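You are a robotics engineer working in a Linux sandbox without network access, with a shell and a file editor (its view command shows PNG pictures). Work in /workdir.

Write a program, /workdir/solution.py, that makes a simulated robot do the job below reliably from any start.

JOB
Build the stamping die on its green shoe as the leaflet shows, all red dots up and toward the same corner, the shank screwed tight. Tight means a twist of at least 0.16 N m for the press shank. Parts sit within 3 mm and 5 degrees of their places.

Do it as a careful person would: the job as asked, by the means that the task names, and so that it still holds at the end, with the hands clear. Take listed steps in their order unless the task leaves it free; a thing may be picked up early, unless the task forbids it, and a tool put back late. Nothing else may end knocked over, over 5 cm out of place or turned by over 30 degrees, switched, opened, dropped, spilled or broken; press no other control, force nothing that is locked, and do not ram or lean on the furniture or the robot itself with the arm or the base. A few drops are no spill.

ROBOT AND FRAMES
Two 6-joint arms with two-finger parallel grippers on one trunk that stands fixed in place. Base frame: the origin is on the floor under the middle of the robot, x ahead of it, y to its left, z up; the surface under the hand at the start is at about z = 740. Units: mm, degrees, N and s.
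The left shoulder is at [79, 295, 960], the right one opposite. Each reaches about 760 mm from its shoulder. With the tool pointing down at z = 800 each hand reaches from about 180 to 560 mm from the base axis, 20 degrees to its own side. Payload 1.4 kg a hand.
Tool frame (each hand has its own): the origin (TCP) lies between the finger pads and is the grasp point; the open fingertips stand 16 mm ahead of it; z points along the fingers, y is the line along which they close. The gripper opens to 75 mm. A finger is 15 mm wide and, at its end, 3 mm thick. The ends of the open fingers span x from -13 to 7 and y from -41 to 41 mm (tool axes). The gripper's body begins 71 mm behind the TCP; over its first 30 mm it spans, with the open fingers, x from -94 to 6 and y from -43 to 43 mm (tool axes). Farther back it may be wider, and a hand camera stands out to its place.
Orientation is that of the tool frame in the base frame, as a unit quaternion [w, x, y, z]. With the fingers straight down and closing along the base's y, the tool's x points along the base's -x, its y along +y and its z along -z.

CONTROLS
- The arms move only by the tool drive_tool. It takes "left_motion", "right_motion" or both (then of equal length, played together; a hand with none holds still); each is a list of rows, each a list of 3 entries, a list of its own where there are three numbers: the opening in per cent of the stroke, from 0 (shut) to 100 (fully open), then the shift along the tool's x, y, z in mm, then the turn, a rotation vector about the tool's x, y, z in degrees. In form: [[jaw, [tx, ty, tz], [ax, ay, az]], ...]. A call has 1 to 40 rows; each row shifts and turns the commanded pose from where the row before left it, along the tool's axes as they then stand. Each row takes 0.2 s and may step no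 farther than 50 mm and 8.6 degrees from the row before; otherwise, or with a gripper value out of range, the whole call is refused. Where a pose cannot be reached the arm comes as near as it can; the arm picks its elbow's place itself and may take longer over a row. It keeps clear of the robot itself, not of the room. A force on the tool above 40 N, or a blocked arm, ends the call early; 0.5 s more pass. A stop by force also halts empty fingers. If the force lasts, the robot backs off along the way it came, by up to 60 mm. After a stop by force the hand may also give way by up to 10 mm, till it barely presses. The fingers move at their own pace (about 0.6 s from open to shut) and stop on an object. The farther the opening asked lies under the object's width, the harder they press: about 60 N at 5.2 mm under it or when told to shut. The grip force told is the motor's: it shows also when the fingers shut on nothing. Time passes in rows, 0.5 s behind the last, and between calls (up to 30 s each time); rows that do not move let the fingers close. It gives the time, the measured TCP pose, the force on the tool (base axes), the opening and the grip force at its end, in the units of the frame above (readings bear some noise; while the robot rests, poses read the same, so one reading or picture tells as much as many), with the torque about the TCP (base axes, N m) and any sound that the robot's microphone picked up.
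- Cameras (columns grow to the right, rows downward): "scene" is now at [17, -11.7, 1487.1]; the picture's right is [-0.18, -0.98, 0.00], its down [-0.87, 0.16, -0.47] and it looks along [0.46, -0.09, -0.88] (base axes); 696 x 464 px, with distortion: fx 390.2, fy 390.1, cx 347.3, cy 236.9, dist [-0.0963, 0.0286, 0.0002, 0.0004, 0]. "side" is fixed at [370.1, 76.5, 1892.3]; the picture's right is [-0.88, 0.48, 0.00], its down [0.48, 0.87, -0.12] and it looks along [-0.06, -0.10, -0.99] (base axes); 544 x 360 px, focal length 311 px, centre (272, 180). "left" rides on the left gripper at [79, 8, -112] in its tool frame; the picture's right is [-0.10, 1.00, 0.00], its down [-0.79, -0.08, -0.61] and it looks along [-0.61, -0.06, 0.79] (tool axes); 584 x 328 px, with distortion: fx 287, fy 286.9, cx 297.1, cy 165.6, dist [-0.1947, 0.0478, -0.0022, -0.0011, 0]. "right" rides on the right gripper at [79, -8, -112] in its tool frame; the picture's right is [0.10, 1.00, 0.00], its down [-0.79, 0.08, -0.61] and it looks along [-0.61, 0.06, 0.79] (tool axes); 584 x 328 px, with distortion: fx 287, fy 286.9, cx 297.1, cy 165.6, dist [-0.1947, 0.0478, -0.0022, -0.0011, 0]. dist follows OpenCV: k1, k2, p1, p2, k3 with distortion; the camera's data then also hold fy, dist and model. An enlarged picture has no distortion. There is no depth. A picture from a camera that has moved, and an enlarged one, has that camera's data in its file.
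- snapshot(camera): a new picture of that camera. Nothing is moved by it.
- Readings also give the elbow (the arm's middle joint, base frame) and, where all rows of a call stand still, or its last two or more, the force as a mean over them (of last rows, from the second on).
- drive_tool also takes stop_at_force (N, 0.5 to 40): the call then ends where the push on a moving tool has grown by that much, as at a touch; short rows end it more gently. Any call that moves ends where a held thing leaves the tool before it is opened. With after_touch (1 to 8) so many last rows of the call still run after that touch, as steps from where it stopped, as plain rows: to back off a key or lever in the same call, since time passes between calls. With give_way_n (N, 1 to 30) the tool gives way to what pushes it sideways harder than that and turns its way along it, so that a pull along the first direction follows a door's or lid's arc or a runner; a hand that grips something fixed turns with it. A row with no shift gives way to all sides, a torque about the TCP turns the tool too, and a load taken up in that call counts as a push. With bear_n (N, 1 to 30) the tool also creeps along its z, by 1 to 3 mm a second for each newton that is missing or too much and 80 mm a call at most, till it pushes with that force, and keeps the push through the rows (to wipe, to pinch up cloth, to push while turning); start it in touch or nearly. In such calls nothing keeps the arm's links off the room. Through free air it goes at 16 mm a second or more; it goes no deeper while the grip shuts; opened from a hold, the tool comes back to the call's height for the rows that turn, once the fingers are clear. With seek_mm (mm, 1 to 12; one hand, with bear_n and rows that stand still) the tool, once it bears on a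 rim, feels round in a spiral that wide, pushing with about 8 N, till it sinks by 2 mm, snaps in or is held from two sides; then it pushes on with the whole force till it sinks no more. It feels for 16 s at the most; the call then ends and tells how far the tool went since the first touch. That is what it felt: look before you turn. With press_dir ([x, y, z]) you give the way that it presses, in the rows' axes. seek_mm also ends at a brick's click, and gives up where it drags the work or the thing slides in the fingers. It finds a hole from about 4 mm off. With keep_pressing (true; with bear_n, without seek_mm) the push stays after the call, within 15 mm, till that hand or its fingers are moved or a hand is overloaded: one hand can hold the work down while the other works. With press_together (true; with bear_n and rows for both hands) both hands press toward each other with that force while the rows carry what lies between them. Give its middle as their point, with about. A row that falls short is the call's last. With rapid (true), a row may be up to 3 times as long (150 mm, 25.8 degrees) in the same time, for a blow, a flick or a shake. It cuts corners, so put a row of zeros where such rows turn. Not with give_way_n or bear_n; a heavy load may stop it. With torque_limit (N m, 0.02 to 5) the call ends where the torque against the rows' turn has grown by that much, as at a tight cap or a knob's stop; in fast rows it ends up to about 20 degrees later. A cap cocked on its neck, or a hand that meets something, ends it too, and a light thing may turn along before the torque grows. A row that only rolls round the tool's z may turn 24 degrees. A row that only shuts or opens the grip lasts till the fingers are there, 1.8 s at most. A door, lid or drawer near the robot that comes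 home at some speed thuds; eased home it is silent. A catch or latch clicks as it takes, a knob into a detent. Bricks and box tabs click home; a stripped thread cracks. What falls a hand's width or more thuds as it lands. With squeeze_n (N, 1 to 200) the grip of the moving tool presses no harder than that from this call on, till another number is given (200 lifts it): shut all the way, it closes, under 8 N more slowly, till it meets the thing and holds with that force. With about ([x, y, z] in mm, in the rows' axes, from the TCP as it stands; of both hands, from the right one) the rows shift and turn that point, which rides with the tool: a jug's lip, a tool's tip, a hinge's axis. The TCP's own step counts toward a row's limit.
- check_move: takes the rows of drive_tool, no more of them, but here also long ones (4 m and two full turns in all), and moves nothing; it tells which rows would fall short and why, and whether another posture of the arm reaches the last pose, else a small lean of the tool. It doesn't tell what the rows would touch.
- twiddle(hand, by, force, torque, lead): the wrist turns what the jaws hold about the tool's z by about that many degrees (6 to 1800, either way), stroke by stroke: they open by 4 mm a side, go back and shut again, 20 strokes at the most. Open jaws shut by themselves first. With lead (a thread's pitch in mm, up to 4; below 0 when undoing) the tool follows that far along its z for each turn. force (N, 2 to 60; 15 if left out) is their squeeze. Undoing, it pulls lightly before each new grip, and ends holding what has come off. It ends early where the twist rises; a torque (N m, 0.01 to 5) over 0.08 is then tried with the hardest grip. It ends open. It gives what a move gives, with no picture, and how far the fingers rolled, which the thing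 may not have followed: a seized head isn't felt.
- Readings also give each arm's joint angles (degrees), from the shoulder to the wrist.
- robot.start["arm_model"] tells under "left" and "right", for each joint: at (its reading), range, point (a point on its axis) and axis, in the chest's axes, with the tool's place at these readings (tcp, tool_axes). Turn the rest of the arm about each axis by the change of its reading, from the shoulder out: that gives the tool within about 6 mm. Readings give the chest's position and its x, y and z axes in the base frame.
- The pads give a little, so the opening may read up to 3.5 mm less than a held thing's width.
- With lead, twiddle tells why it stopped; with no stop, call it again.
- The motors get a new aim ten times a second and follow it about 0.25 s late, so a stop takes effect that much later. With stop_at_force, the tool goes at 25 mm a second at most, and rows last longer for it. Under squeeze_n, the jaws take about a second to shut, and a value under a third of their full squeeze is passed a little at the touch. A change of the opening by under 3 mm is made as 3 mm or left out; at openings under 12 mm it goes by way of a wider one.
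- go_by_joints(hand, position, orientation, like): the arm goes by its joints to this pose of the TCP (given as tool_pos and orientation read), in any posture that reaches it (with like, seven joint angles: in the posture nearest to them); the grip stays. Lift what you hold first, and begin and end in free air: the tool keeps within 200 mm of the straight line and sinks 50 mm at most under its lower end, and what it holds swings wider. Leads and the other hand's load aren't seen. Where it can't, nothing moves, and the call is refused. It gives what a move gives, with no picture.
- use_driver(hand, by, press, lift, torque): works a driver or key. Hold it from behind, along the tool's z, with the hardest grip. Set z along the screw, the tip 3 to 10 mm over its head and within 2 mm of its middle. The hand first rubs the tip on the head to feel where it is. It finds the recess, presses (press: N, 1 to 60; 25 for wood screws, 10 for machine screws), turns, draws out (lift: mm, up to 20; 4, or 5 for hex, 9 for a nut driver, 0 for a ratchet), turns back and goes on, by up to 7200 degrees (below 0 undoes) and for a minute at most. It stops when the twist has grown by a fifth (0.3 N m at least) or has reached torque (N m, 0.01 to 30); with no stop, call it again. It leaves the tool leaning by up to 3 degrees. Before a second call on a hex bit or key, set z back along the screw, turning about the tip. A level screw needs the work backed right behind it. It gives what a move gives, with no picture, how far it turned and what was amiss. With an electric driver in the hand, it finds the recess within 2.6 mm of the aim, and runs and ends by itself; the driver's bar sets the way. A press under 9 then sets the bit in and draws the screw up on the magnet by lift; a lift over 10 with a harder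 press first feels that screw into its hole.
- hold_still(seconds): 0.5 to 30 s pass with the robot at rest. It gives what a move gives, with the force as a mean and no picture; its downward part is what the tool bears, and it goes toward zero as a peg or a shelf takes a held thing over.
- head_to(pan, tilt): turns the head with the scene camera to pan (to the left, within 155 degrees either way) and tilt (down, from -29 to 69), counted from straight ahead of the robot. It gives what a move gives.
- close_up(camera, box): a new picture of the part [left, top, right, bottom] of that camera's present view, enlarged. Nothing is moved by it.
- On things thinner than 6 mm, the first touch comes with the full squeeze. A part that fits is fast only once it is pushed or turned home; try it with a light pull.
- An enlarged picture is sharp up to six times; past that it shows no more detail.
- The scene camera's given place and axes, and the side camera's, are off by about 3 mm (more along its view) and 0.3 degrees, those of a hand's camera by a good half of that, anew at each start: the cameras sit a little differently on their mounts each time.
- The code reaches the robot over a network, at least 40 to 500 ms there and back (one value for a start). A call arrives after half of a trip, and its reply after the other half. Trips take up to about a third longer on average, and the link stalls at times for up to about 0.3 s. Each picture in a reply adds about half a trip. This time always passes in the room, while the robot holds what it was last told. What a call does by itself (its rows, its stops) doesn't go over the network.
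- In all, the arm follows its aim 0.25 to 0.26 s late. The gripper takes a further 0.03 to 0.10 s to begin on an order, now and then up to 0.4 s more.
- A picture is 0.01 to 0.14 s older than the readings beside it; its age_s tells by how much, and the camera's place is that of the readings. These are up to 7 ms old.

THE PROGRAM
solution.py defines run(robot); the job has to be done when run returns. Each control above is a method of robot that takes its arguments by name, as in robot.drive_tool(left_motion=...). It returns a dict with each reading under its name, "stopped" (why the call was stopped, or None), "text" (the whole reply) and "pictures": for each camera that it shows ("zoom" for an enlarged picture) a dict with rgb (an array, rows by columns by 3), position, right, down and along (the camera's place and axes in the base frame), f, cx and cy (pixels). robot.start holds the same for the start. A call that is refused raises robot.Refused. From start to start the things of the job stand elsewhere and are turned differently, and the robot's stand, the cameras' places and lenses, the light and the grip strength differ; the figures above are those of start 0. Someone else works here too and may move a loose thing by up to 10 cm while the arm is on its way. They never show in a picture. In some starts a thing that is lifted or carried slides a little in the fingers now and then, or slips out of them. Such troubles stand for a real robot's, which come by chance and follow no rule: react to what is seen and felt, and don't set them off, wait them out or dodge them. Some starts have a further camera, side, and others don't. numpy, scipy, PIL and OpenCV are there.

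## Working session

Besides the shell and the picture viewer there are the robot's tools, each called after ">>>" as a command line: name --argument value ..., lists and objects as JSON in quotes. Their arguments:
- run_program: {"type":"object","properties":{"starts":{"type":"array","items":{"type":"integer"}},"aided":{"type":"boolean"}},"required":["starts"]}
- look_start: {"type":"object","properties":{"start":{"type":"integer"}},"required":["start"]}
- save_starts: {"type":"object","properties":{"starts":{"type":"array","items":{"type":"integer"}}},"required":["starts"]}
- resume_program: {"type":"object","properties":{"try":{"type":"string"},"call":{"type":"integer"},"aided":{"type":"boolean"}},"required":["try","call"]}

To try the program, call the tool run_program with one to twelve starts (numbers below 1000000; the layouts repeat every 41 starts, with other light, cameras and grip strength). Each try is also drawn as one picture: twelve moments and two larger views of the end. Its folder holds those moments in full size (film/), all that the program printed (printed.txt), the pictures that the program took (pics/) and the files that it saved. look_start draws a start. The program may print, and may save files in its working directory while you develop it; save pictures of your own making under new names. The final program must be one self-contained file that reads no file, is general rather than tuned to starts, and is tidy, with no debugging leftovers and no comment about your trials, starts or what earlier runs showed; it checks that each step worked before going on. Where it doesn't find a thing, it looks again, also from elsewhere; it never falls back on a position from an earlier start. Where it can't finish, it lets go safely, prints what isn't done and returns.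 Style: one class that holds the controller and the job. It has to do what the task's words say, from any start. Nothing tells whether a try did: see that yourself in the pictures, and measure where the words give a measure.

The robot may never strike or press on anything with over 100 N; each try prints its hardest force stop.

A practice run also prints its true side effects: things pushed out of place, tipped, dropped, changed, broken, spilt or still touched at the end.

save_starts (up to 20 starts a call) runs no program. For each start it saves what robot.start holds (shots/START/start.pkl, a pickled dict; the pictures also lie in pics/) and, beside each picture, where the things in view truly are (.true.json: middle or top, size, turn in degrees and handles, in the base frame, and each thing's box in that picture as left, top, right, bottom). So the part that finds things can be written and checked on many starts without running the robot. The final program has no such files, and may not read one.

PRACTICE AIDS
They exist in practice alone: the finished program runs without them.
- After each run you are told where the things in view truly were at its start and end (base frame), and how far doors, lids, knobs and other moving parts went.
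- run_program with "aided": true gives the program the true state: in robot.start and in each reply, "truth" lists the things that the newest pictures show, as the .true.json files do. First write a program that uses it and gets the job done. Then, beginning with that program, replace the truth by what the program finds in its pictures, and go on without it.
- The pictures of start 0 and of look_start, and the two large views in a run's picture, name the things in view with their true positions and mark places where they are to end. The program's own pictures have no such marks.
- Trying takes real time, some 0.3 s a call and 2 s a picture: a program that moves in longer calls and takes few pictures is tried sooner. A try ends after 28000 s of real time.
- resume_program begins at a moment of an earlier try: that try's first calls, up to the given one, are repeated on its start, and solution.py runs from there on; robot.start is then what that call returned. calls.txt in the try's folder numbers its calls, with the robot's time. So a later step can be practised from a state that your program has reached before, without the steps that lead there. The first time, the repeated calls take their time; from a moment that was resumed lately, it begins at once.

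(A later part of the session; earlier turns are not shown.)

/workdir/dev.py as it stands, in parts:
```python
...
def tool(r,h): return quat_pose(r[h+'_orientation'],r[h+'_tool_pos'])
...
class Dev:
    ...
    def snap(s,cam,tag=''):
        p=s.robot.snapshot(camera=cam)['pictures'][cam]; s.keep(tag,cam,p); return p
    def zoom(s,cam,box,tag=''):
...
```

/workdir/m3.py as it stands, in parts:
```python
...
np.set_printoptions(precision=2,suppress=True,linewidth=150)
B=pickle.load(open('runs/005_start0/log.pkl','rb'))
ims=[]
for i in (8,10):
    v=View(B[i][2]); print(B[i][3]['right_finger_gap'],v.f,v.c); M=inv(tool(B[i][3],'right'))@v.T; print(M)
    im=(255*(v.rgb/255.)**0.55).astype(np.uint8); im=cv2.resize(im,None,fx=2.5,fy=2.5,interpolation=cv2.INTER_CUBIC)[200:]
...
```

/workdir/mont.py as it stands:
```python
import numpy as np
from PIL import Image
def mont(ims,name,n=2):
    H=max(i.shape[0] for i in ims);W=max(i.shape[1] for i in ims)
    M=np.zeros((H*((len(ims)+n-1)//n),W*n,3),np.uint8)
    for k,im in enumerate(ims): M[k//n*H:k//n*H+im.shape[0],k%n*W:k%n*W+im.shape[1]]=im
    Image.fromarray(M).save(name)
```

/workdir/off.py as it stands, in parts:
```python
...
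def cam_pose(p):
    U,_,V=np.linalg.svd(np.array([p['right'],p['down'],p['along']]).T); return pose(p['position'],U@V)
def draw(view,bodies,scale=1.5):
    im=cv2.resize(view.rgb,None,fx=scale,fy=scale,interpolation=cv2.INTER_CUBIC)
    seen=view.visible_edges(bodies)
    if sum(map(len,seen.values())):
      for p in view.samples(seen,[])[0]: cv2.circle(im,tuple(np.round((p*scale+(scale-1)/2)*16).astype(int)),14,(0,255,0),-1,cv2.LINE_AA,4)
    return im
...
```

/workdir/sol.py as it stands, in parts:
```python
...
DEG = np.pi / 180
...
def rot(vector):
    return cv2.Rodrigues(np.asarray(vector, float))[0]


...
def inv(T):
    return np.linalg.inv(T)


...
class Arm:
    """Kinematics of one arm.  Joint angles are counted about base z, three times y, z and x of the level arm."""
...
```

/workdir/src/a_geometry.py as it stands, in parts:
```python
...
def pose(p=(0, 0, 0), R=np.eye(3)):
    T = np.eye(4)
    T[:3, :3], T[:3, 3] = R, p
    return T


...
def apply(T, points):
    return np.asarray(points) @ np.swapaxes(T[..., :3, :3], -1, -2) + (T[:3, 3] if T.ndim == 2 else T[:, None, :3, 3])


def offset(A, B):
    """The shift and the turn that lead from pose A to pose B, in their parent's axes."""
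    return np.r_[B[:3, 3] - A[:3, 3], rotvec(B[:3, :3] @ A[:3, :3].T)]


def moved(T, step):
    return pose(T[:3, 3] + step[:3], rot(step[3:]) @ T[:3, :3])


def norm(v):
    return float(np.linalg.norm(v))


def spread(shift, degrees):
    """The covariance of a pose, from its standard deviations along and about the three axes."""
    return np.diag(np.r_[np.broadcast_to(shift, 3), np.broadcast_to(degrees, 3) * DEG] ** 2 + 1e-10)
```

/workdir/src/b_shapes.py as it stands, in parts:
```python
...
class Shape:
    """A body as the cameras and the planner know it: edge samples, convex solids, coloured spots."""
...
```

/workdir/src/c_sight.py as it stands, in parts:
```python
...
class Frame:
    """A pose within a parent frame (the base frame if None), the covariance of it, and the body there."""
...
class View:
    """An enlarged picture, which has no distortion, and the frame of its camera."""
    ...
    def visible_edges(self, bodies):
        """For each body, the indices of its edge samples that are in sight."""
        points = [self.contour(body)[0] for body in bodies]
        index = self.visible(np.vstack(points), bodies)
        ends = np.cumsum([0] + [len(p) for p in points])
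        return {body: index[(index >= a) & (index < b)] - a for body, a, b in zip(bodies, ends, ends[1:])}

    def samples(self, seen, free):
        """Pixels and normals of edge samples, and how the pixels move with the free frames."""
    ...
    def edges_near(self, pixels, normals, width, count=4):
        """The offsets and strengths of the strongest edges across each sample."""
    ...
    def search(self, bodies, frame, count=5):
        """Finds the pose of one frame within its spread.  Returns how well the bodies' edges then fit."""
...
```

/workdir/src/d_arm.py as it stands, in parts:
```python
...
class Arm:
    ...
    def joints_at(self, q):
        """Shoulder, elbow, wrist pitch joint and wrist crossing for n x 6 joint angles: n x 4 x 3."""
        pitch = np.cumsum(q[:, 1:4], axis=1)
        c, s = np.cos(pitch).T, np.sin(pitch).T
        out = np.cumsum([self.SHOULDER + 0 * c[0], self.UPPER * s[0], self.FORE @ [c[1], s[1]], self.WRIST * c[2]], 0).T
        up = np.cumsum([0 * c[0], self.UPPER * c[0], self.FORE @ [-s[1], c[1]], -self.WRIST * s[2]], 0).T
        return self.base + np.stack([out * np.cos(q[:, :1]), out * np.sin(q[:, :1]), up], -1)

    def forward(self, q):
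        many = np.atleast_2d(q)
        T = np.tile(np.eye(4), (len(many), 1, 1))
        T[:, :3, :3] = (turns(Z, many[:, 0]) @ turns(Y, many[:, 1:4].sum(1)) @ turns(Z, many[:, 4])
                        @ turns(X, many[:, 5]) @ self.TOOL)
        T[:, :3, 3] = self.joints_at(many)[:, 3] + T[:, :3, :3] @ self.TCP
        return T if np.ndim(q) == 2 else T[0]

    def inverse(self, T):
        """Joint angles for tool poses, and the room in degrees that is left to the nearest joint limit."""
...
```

```bash
cd /workdir; cat > c2.py <<'EOF'
from off import *
from scipy.optimize import least_squares
out=pickle.load(open('cal.pkl','rb')); s=pickle.load(open('shots/0/start.pkl','rb'))
def grav(a,q):
    # torques about the six joints from point masses
    P=a.joints_at(q[None])[0]; T=a.forward(q); hand=apply(T,np.array([-40,0,-100.]))
    ms=[(1.5,(P[0]+P[1])/2,2),(1.0,(P[1]+P[2])/2,3),(.45,P[2],3),(.4,P[3],4),(.9,hand,6)]
    y=rot(Z*q[0])@Y; ax=[Z,y,y,y,rot(Z*q[0])@rot(Y*q[1:4].sum())@Z,T[:3,2]]; at=[a.base,P[0],P[1],P[2],P[3],P[3]]
    return np.array([sum(np.cross(p-at[j],-Z*m*9.81)@ax[j] for m,p,n in ms if j<n) for j in range(6)])/1000
for (run,h),D in out.items():
    if h=='left': continue
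    a=Arm(h,s); Q=[a.inverse(T)[0] for T,_,_ in D]; G=[grav(a,q) for q in Q]
    for model in('off','off+k','off+k+mount'):
        def res(x):
            r=[]
            for q,g,(_,Tt,_) in zip(Q,G,D):
                dq=x[:6]*DEG+(x[6:12]*g*DEG if 'k' in model else 0); T=a.forward(q+dq)
                if 'mount' in model: T=T@pose(x[12:15],rot(x[15:18]*DEG))
                e=offset(T,Tt); r.append(np.r_[e[:3],e[3:]/DEG*4])
            return np.r_[np.concatenate(r),x[:12]*.1,x[12:15]*.4,x[15:]*2]
        o=least_squares(res,np.zeros(18)); r=o.fun[:6*len(D)].reshape(-1,6)
        print(run,model,'rms',np.sqrt((r**2).mean(0))/[1,1,1,4,4,4],'x',o.x[:6],o.x[6:12] if 'k' in model else '',o.x[12:] if 'mount' in model else '')
    if run=='006_start4':
        for q,g,(_,Tt,_) in zip(Q,G,D): print('    ',q/DEG,g,(a.inverse(Tt)[0]-q)/DEG)
EOF
python3 c2.py
```

```text
006_start1 off rms [1.24 1.88 1.21 0.55 0.31 0.2 ] x [-0.61  0.99 -1.2   1.32  0.45 -2.24]  
006_start1 off+k rms [1.13 1.76 1.19 0.51 0.22 0.22] x [-0.61  1.06  0.97  1.41  0.41 -2.23] [-0.   -0.   -0.42  1.8  -1.18 -1.68] 
006_start1 off+k+mount rms [1.13 1.69 1.15 0.5  0.19 0.21] x [-0.65  0.91  0.99  1.71  0.46 -2.27] [-0.    0.01 -0.47  1.91 -0.86 -1.65] [ 0.18  0.24  1.48  0.15  0.   -0.01]
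006_start4 off rms [4.5  6.11 3.89 1.31 0.78 0.41] x [-0.05 -3.16  3.81 -4.31  0.4   4.38]  
006_start4 off+k rms [3.91 6.3  2.41 1.34 0.7  0.4 ] x [-0.05 -5.8   0.1  -4.51  0.41  4.38] [ 0.    0.24  0.75 -0.46  1.33 -3.36] 
006_start4 off+k+mount rms [3.66 4.95 2.55 1.17 0.75 0.28] x [ 0.15 -5.99 -0.82 -3.34  0.25  4.63] [-0.    0.24  0.75  0.17  3.17 -3.78] [-0.27 -3.76  5.16 -0.64  0.27  0.13]
     [12.08 16.65 18.22 63.18  9.91 92.9 ] [ 0.    7.58  4.98 -0.21 -0.13  0.01] [-0.08 -4.15  3.98 -4.27  0.44  5.08]
     [-7.92 26.08  6.21 73.43 -4.81 16.77] [ 0.    8.82  4.83 -0.45  0.04  0.01] [-1.03 -3.68  4.02 -4.72  0.82  3.82]
     [ 42.72  41.68 -21.49  72.44  11.63  85.16] [ 0.   11.49  5.46 -0.07 -0.15  0.  ] [ 1.52 -5.04  8.27 -7.97 -1.09  6.04]
     [-14.34  18.7   14.14  67.98   0.47  44.97] [ 0.    7.86  4.95 -0.31 -0.03  0.  ] [-1.64 -4.26  4.2  -4.55  0.98  3.09]
     [-14.12  14.29  16.16  67.74  -0.65 -40.87] [ 0.    7.33  5.09 -0.24  0.03 -0.  ] [-2.14 -3.94  3.71 -4.45  1.16  2.76]
     [ 27.12  23.49   4.89  52.08   2.91 101.86] [ 0.    9.26  5.65  0.26 -0.06 -0.01] [ 0.8  -3.98  4.76 -4.84 -0.32  5.53]
     [  1.81  19.32  14.33  49.6   -2.46 -88.74] [0.   8.41 5.41 0.18 0.06 0.  ] [-0.51 -3.61  3.43 -3.85  0.58  4.05]
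     [  2.58  29.78  -3.77  65.    -4.52 106.61] [ 0.    9.93  5.42 -0.02  0.01 -0.  ] [-0.12 -4.49  5.49 -5.25  0.58  4.67]
     [  27.33   33.4    -8.54   61.46    1.55 -109.91] [ 0.   10.56  5.57  0.11  0.02  0.  ] [ 0.28 -3.65  4.84 -5.29 -0.04  5.16]
     [  3.95  40.6  -23.09  81.    -5.52  -8.55] [ 0.   11.19  5.3  -0.26  0.06  0.  ] [-2.34 -3.58  4.15 -4.15  2.94  2.05]
     [ 49.23  37.62 -15.61  67.13   1.47 -73.63] [ 0.   11.06  5.52  0.01  0.02  0.  ] [ 0.53 -2.65  4.5  -5.5   0.41  4.77]
     [ 57.74  29.7   -1.05  55.91 -10.43 -83.26] [ 0.   10.01  5.52  0.14  0.14  0.  ] [ 2.87  2.21 -2.93  0.6  -2.45  6.79]
     [ -3.16  28.12  -4.36  66.15   4.01 111.69] [ 0.    9.77  5.5   0.02 -0.07  0.  ] [-0.57 -4.43  5.17 -4.99  0.76  4.24]
     [ 12.94  54.25 -45.31  78.11   1.88  39.  ] [ 0.   12.96  5.6   0.05 -0.04 -0.  ] [-0.1  -8.12 13.63 -9.86  0.07  4.79]
006_start6 off rms [2.19 3.12 2.02 0.57 0.38 0.14] x [-0.52  1.43 -1.73  1.68  0.79 -2.05]  
006_start6 off+k rms [1.76 3.09 1.46 0.62 0.36 0.13] x [-0.53  2.33 -2.92  1.81  0.85 -2.04] [-0.   -0.09  0.21  0.53  1.13  3.44] 
006_start6 off+k+mount rms [1.23 2.63 1.27 0.58 0.36 0.12] x [-0.33  1.89 -3.09  1.79  0.79 -1.84] [ 0.   -0.07  0.27  0.14  0.62  3.64] [-2.67 -0.72  0.75  0.02  0.22  0.02]
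006_start13 off rms [1.73 2.87 1.74 0.24 0.33 0.19] x [-0.85  1.89 -2.66  3.54  0.1  -2.71]  
006_start13 off+k rms [1.3  2.55 1.12 0.35 0.25 0.2 ] x [-0.88  2.84 -3.66  3.56  0.21 -2.73] [-0.   -0.1   0.18  1.15 -1.43 -2.82] 
006_start13 off+k+mount rms [1.15 2.03 1.13 0.25 0.22 0.19] x [-0.73  2.57 -3.13  4.44  0.15 -2.58] [-0.   -0.08 -0.06  1.76 -0.15 -2.47] [ 1.55 -0.34  3.91  0.04 -0.01  0.  ]
```

```bash
cd /workdir; cat > c3.py <<'EOF'
from off import *
from scipy.optimize import least_squares
exec(open('c2.py').read().split('for (run,h)')[0])
for (run,h),D in out.items():
    if h=='left': continue
    a=Arm(h,s); Q=[a.inverse(T)[0] for T,_,_ in D]; G=[grav(a,q) for q in Q]
    S=np.sign(np.diff([np.radians([0,0,15,70,0,0])]+Q,axis=0))
    for model in('o','ob','os','oB','oM','oBM','osb','oBMk','oBMks'):
        def res(x):
            r=[]
            for q,g,sg,(_,Tt,sup) in zip(Q,G,S,D):
                dq=x[:6]*DEG+(x[6:12]*g*DEG*.3 if 'k' in model else 0)+(x[18:24]*sg*DEG if 'b' in model else 0)+(x[24:30]*np.sin(q)*DEG if 's' in model else 0); T=a.forward(q+dq)
                if 'M' in model: T=T@pose(x[12:15],rot(x[15:18]*DEG))
                if 'B' in model: T=pose(a.base+x[30:33])@pose(R=rot(x[33:36]*DEG))@pose(-a.base)@T
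                e=offset(T,Tt); r.append(np.r_[e[:3],e[3:]/DEG*4]*(sup>.65))
            return np.r_[np.concatenate(r),x*.1]
        o=least_squares(res,np.zeros(36)); r=o.fun[:6*len(D)].reshape(-1,6); x=o.x
        print(run,model.ljust(6),'rms',np.sqrt((r**2).mean(0))/[1,1,1,4,4,4],x[:6],*[x[i:i+6] for k,i in(('k',6),('M',12),('b',18),('s',24),('B',30)) if k in model and len(model)<4])
EOF
python3 c3.py
```

```text
006_start1 o      rms [1.24 1.88 1.21 0.55 0.31 0.2 ] [-0.61  0.99 -1.2   1.32  0.45 -2.24]
006_start1 ob     rms [1.29 1.54 1.16 0.55 0.3  0.14] [-0.54  1.03 -1.22  1.31  0.46 -2.22] [-0.16 -0.03 -0.   -0.    0.08 -0.01]
006_start1 os     rms [1.23 1.39 1.21 0.54 0.29 0.21] [-0.42  1.16 -1.19  2.52  0.43 -2.22] [-0.46 -0.32 -0.19 -1.38  0.48 -0.  ]
006_start1 oB     rms [0.82 1.26 0.71 0.43 0.26 0.2 ] [-0.14  1.36 -0.27  1.06  0.75 -1.93] [ 4.17 -1.16 -0.51  0.08 -1.1  -0.14]
006_start1 oM     rms [1.33 1.65 1.1  0.55 0.29 0.2 ] [-0.66  0.87 -1.6   1.82  0.47 -1.3 ] [ 0.07 -0.36  2.63  0.14  0.06 -1.01]
006_start1 oBM    rms [0.64 1.28 0.68 0.42 0.24 0.2 ] [-0.11  1.47  0.04  0.88  0.82 -1.16] [-0.19 -0.57 -2.01  0.07 -0.14 -0.72] [ 4.91 -1.23 -1.77  0.11 -1.31 -0.11]
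006_start1 osb    rms [1.27 1.29 1.23 0.54 0.28 0.16] [-0.48  1.18 -1.18  2.93  0.43 -2.21] [-0.12  0.04  0.02  0.05 -0.04 -0.03] [-0.2  -0.39 -0.2  -1.84  0.64  0.  ]
006_start1 oBMk   rms [0.56 1.33 0.53 0.33 0.19 0.19] [-0.14  1.87  0.77  0.66  0.79 -1.2 ]
006_start1 oBMks  rms [0.62 1.26 0.55 0.32 0.19 0.18] [-0.12  1.39  2.56 -0.82  0.8  -1.18]
006_start4 o      rms [4.29 5.61 3.89 1.12 0.73 0.39] [ 0.16 -3.14  3.8  -4.35  0.18  4.61]
006_start4 ob     rms [3.61 4.86 3.98 1.14 0.75 0.48] [-0.04 -3.23  3.93 -4.45  0.21  4.64] [ 0.39 -0.15 -0.28  0.    0.06  0.21]
006_start4 os     rms [2.71 3.54 2.46 1.13 0.69 0.57] [-0.43 -3.98  4.2  -2.12  0.25  4.47] [ 1.83  1.   -1.51 -2.77 -0.68  0.05]
006_start4 oB     rms [1.61 2.29 0.87 0.75 0.34 0.26] [-0.43  1.73 -3.33 -0.43  1.1   3.79] [-19.8    0.4  -12.45  -0.39  -2.25  -0.43]
006_start4 oM     rms [4.28 4.65 3.38 1.03 0.69 0.29] [ 0.32 -2.43  4.86 -6.1   0.08  1.81] [ 0.02 -1.69 -8.97 -0.62  0.05  3.12]
006_start4 oBM    rms [1.02 1.83 0.61 0.76 0.28 0.25] [-0.35  2.07 -2.19 -1.9   0.99  1.89] [ 1.16 -0.3  -9.49 -0.22 -0.1   2.13] [-18.82   0.03 -14.8   -0.29  -2.22  -0.34]
006_start4 osb    rms [2.68 3.47 2.43 1.08 0.7  0.55] [-0.44 -4.23  4.19 -1.53  0.18  4.63] [-0.13 -0.16 -0.    0.1  -0.21  0.38] [ 2.18  1.56 -1.37 -3.37  0.93 -0.3 ]
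006_start4 oBMk   rms [1.04 1.94 0.55 0.71 0.29 0.25] [-0.35  1.79  0.53 -1.6   1.03  1.88]
006_start4 oBMks  rms [1.09 1.93 0.4  0.67 0.31 0.2 ] [-0.43 -1.19  6.09  2.26  1.01  1.81]
006_start6 o      rms [2.19 3.12 2.02 0.57 0.38 0.14] [-0.52  1.43 -1.73  1.68  0.79 -2.05]
006_start6 ob     rms [1.87 3.05 1.84 0.57 0.37 0.16] [-0.5   1.48 -1.79  1.72  0.78 -2.04] [-0.14 -0.03  0.06 -0.16  0.08 -0.04]
006_start6 os     rms [1.37 2.23 1.57 0.59 0.42 0.33] [-0.29  1.84 -1.88  4.    0.82 -1.95] [-0.99 -0.64 -0.02 -2.42 -0.51 -0.15]
006_start6 oB     rms [1.44 2.25 1.   0.53 0.35 0.14] [-0.21  0.53 -0.86  2.61  1.01 -1.98] [ 7.2   0.52 -7.67 -0.05 -0.88 -0.21]
006_start6 oM     rms [1.41 2.53 1.67 0.56 0.4  0.13] [-0.32  1.15 -1.56  1.71  0.82 -1.36] [-3.14 -1.18  0.57  0.09  0.13 -0.45]
006_start6 oBM    rms [0.56 1.4  0.87 0.52 0.35 0.13] [-0.15  0.58 -0.23  1.84  1.03 -1.4 ] [-2.4  -1.27 -1.34  0.01  0.12 -0.42] [ 6.5   0.97 -5.27 -0.09 -0.86 -0.15]
006_start6 osb    rms [1.46 2.15 1.52 0.6  0.4  0.29] [-0.27  1.8  -1.9   2.9   0.87 -1.9 ] [ 0.03  0.01 -0.05 -0.08  0.16  0.13] [-1.04 -0.55  0.23 -1.21 -1.14 -0.24]
006_start6 oBMk   rms [0.55 1.42 0.79 0.55 0.22 0.12] [-0.14  0.87 -1.05  1.38  0.87 -1.3 ]
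006_start6 oBMks  rms [0.53 1.4  0.71 0.55 0.21 0.11] [-0.11 -1.65  2.13  3.07  0.79 -1.27]
006_start13 o      rms [1.73 2.87 1.74 0.24 0.33 0.19] [-0.85  1.89 -2.66  3.54  0.1  -2.71]
006_start13 ob     rms [1.52 2.29 1.7  0.28 0.23 0.11] [-0.86  1.91 -2.69  3.55  0.07 -2.72] [-0.22 -0.14 -0.1  -0.17  0.1  -0.  ]
006_start13 os     rms [1.69 1.62 1.19 0.3  0.31 0.2 ] [-0.15  2.51 -2.68  5.94  0.13 -2.63] [-1.33 -1.32 -0.51 -2.76  0.31  0.13]
006_start13 oB     rms [1.2  0.83 0.55 0.22 0.22 0.17] [ 0.08  0.14 -0.38  3.42  0.61 -1.72] [12.18 -1.49 -2.71 -0.26 -0.44  0.08]
006_start13 oM     rms [1.66 2.24 1.61 0.22 0.26 0.19] [-0.73  1.79 -3.4   4.45  0.15 -1.83] [ 1.16 -1.44  4.14  0.16 -0.05 -0.73]
006_start13 oBM    rms [0.58 0.54 0.55 0.21 0.17 0.17] [ 0.1   0.26 -0.09  3.2   0.64 -1.09] [ 1.58 -0.69 -3.86  0.08 -0.16 -0.56] [12.7  -1.11 -5.57 -0.25 -0.58  0.1 ]
006_start13 osb    rms [1.56 1.51 1.11 0.29 0.29 0.18] [-0.26  2.41 -2.77  4.02  0.1  -2.62] [-0.09 -0.05 -0.15 -0.18  0.03 -0.02] [-1.12 -1.01  0.03 -0.51  0.19  0.16]
006_start13 oBMk   rms [0.42 0.45 0.47 0.15 0.12 0.17] [ 0.08  0.56 -0.15  3.21  0.55 -1.09]
006_start13 oBMks  rms [0.42 0.46 0.47 0.16 0.12 0.12] [ 0.22  0.21 -0.15  3.05  0.55 -1.06]
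```

```bash
cd /workdir; cat > c4.py <<'EOF'
from off import *
from scipy.optimize import least_squares
def fshape(d,gap):
    s=Shape(2)
    for sd in(-1,1):
        P=lambda x,y,z:(x,sd*(gap/2+y),z)
        s.line(P(4,0,d[0]),P(-4,0,d[0]))
        s.line(P(d[1],0,12),P(d[2],0,-6)); s.line(P(d[2],0,-6),P(d[3],0,-36))
        s.line(P(6,d[4],11),P(6,d[5],-9)); s.line(P(6,d[6],-15),P(6,d[7],-50))
    return s
data=[]
for n in range(20):
    s=pickle.load(open(f'shots/{n}/start.pkl','rb'))
    for h in('left','right'):
        p=dict(s['pictures'][h]); K=np.array([[p['f'],0,p['cx']],[0,p['fy'],p['cy']],[0,0,1]]); K2=np.array([[450,0,292],[0,450,120],[0,0,1.]])
        p['rgb']=cv2.undistort(p['rgb'],K,np.array(p['dist']),None,K2); p.update(f=450,cx=292,cy=120)
        data.append([(n,h),p,inv(dev.tool(s,h))@cam_pose(p),s[h+'_finger_gap']])
B=pickle.load(open('runs/005_start0/log.pkl','rb'))
for i in(8,9,10,11): data.append([(0,'right'),B[i][2],inv(dev.tool(B[i][3],'right'))@cam_pose(B[i][2]),B[i][3]['right_finger_gap']])
d=np.array([14,-6,-21.5,-41,3,7,8.5,22.]); keys=sorted({x[0] for x in data}); m=np.zeros((len(keys),3))
for it in range(4):
    obs=[]
    for key,p,M,gap in data:
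        cam=Frame(moved(M,np.r_[m[keys.index(key)],0,0,0]),cov=spread(2,.01)); v=View(p,cam,[]); b=Frame(np.eye(4),shape=fshape(d,gap))
        if it<2: v.search([b],cam); m[keys.index(key)]=cam.T[:3,3]-M[:3,3]
        seen=v.visible_edges([b]); u,n,_=v.samples(seen,[]); o,w=v.edges_near(u,n,4 if it<2 else 3); j=(w*np.exp(-(o/4)**2)).argmax(1); r=np.arange(len(j))
        obs.append((seen[b],u+o[r,j][:,None]*n,n,w[r,j]))
    def res(x):
        out=[]; sh={}
        for (key,p,M,gap),(i,u,n,w) in zip(data,obs):
            if gap not in sh: sh[gap]=fshape(x[:8],gap).edges[:,:3]
            k=keys.index(key); C=apply(inv(M),sh[gap][i]-x[8+3*k:11+3*k]); out.append(w*((p['f']*C[:,:2]/C[:,2:]+[p['cx'],p['cy']]-u)*n).sum(1))
        return np.concatenate(out+[x[8:]*.5])
    n0=len(fshape(d,75).edges)
    old=Shape.line
    cnt={}
    def line(self,a,b,radii=(0,0)):
        a,b=np.array(a,float),np.array(b,float); self.k=getattr(self,'k',-1)+1; n=cnt.setdefault(self.k,max(2,round(norm(b-a)/self.spacing)))
        s=(np.arange(n)[:,None]+.5)/n; self.edges=np.vstack([self.edges,np.c_[a+s*(b-a),np.zeros((n,4))]])
    Shape.line=line; fshape(d,75)
    o=least_squares(res,np.r_[d,m.ravel()],loss='soft_l1',f_scale=.6,max_nfev=6); Shape.line=old
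    d=o.x[:8]; m=o.x[8:].reshape(-1,3); print(d,np.median(abs(o.fun)),m.mean(0),m.std(0))
print(m[:8].T)
ims=[]
for key,p,M,gap in (data[2],data[-2]):
    v=View(p,Frame(moved(M,np.r_[m[keys.index(key)],0,0,0])),[]); ims.append(draw(v,[Frame(np.eye(4),shape=fshape(d,gap))],1.5))
mont(ims,'v/a.png')
EOF
time python3 c4.py
```

```text
[ 13.8   -7.73 -22.1  -40.97   2.47   6.02   7.34  21.93] 0.2694721765608695 [-1.08  0.15 -1.52] [1.5  0.97 1.53]
[ 13.94  -7.92 -22.17 -41.05   2.52   6.08   7.35  21.97] 0.2627429498473805 [-1.08  0.15 -1.39] [1.5  0.97 1.52]
[ 14.26  -8.55 -22.76 -41.59   2.27   5.84   7.08  21.7 ] 0.2518163280749437 [-1.44  0.15 -1.02] [1.5  0.97 1.52]
[ 14.33  -8.67 -22.81 -41.68   2.27   5.84   7.1   21.72] 0.24770945175723125 [-1.46  0.15 -0.95] [1.5  0.97 1.52]
[[-5.6  -1.18 -1.71 -1.81 -3.3  -0.53 -1.29 -0.74]
 [ 0.03 -0.    1.74  0.45 -0.19 -0.64  1.46 -1.9 ]
 [ 0.44 -0.07 -2.23 -0.99  1.14 -1.18 -1.8  -2.3 ]]
real	0m10.098s
user	0m9.733s
sys	0m0.367s
```

View /workdir/v/a.png

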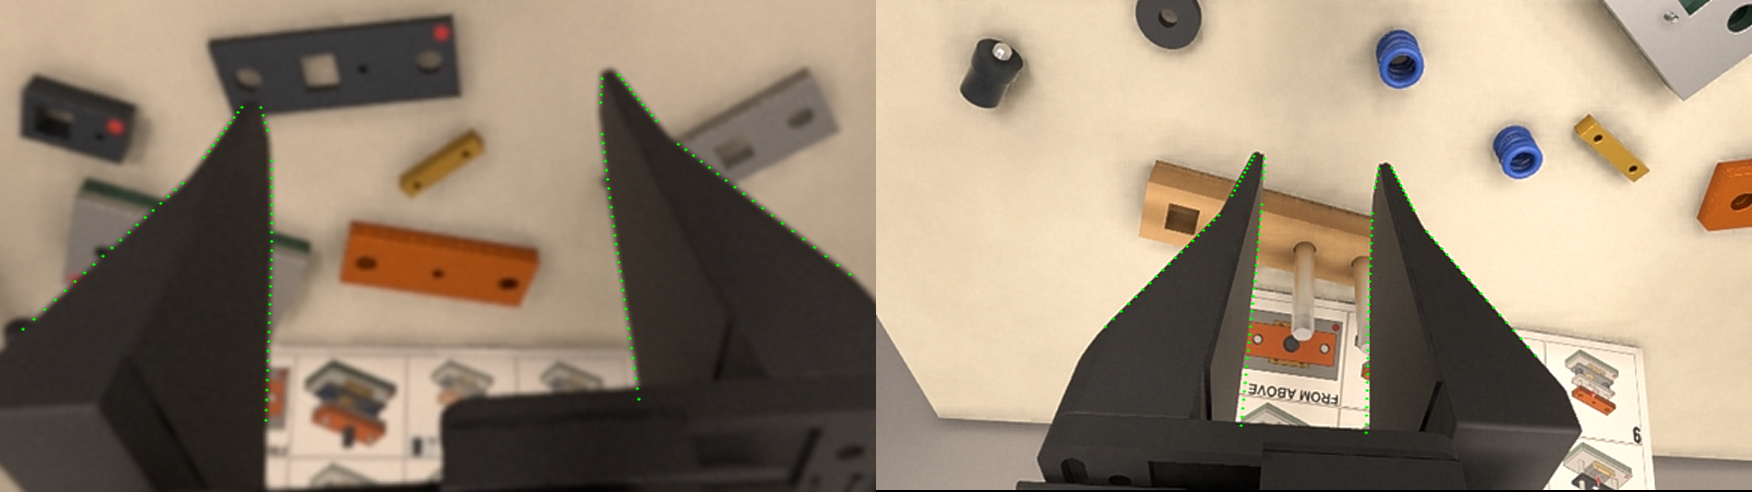

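```bash
cd /workdir
python3 -c "
from off import *
ims=[]
for run in ('006_start1','006_start4','006_start6','006_start13'):
    L=pickle.load(open(f'runs/{run}/log.pkl','rb'))
    F=np.array([r['right_wrist_force']+r['right_wrist_torque'] for t,c,p,r in L if c=='right']); print(run,F.mean(0),F.std(0),np.abs(F).max(0), [round(l[2]['f']) for l in L[:4]])
    if run[-2:] in('t1','t6','13'): ims+=[L[1][2]['rgb'],L[2][2]['rgb']]
mont(ims,'v/a.png')
"
```

```text
006_start1 [-0.02 -0.02  0.13  0.    0.   -0.  ] [1.62 1.19 0.53 0.03 0.02 0.02] [2.6  2.8  1.3  0.05 0.03 0.04] [295, 614, 642, 1726]
006_start4 [-0.49  0.06 -0.04 -0.   -0.   -0.  ] [1.87 1.14 0.53 0.02 0.02 0.04] [3.3  2.9  0.8  0.03 0.05 0.07] [300, 548, 433, 1743]
006_start6 [-0.04  0.04 -0.02 -0.    0.01  0.  ] [1.93 0.82 0.44 0.03 0.02 0.02] [3.2  1.5  0.9  0.05 0.04 0.04] [329, 554, 460, 1942]
006_start13 [ 0.1  -0.01  0.03  0.    0.01 -0.01] [1.53 0.9  0.53 0.03 0.03 0.02] [3.3  1.7  1.   0.06 0.06 0.03] [296, 613, 596, 1723]
```

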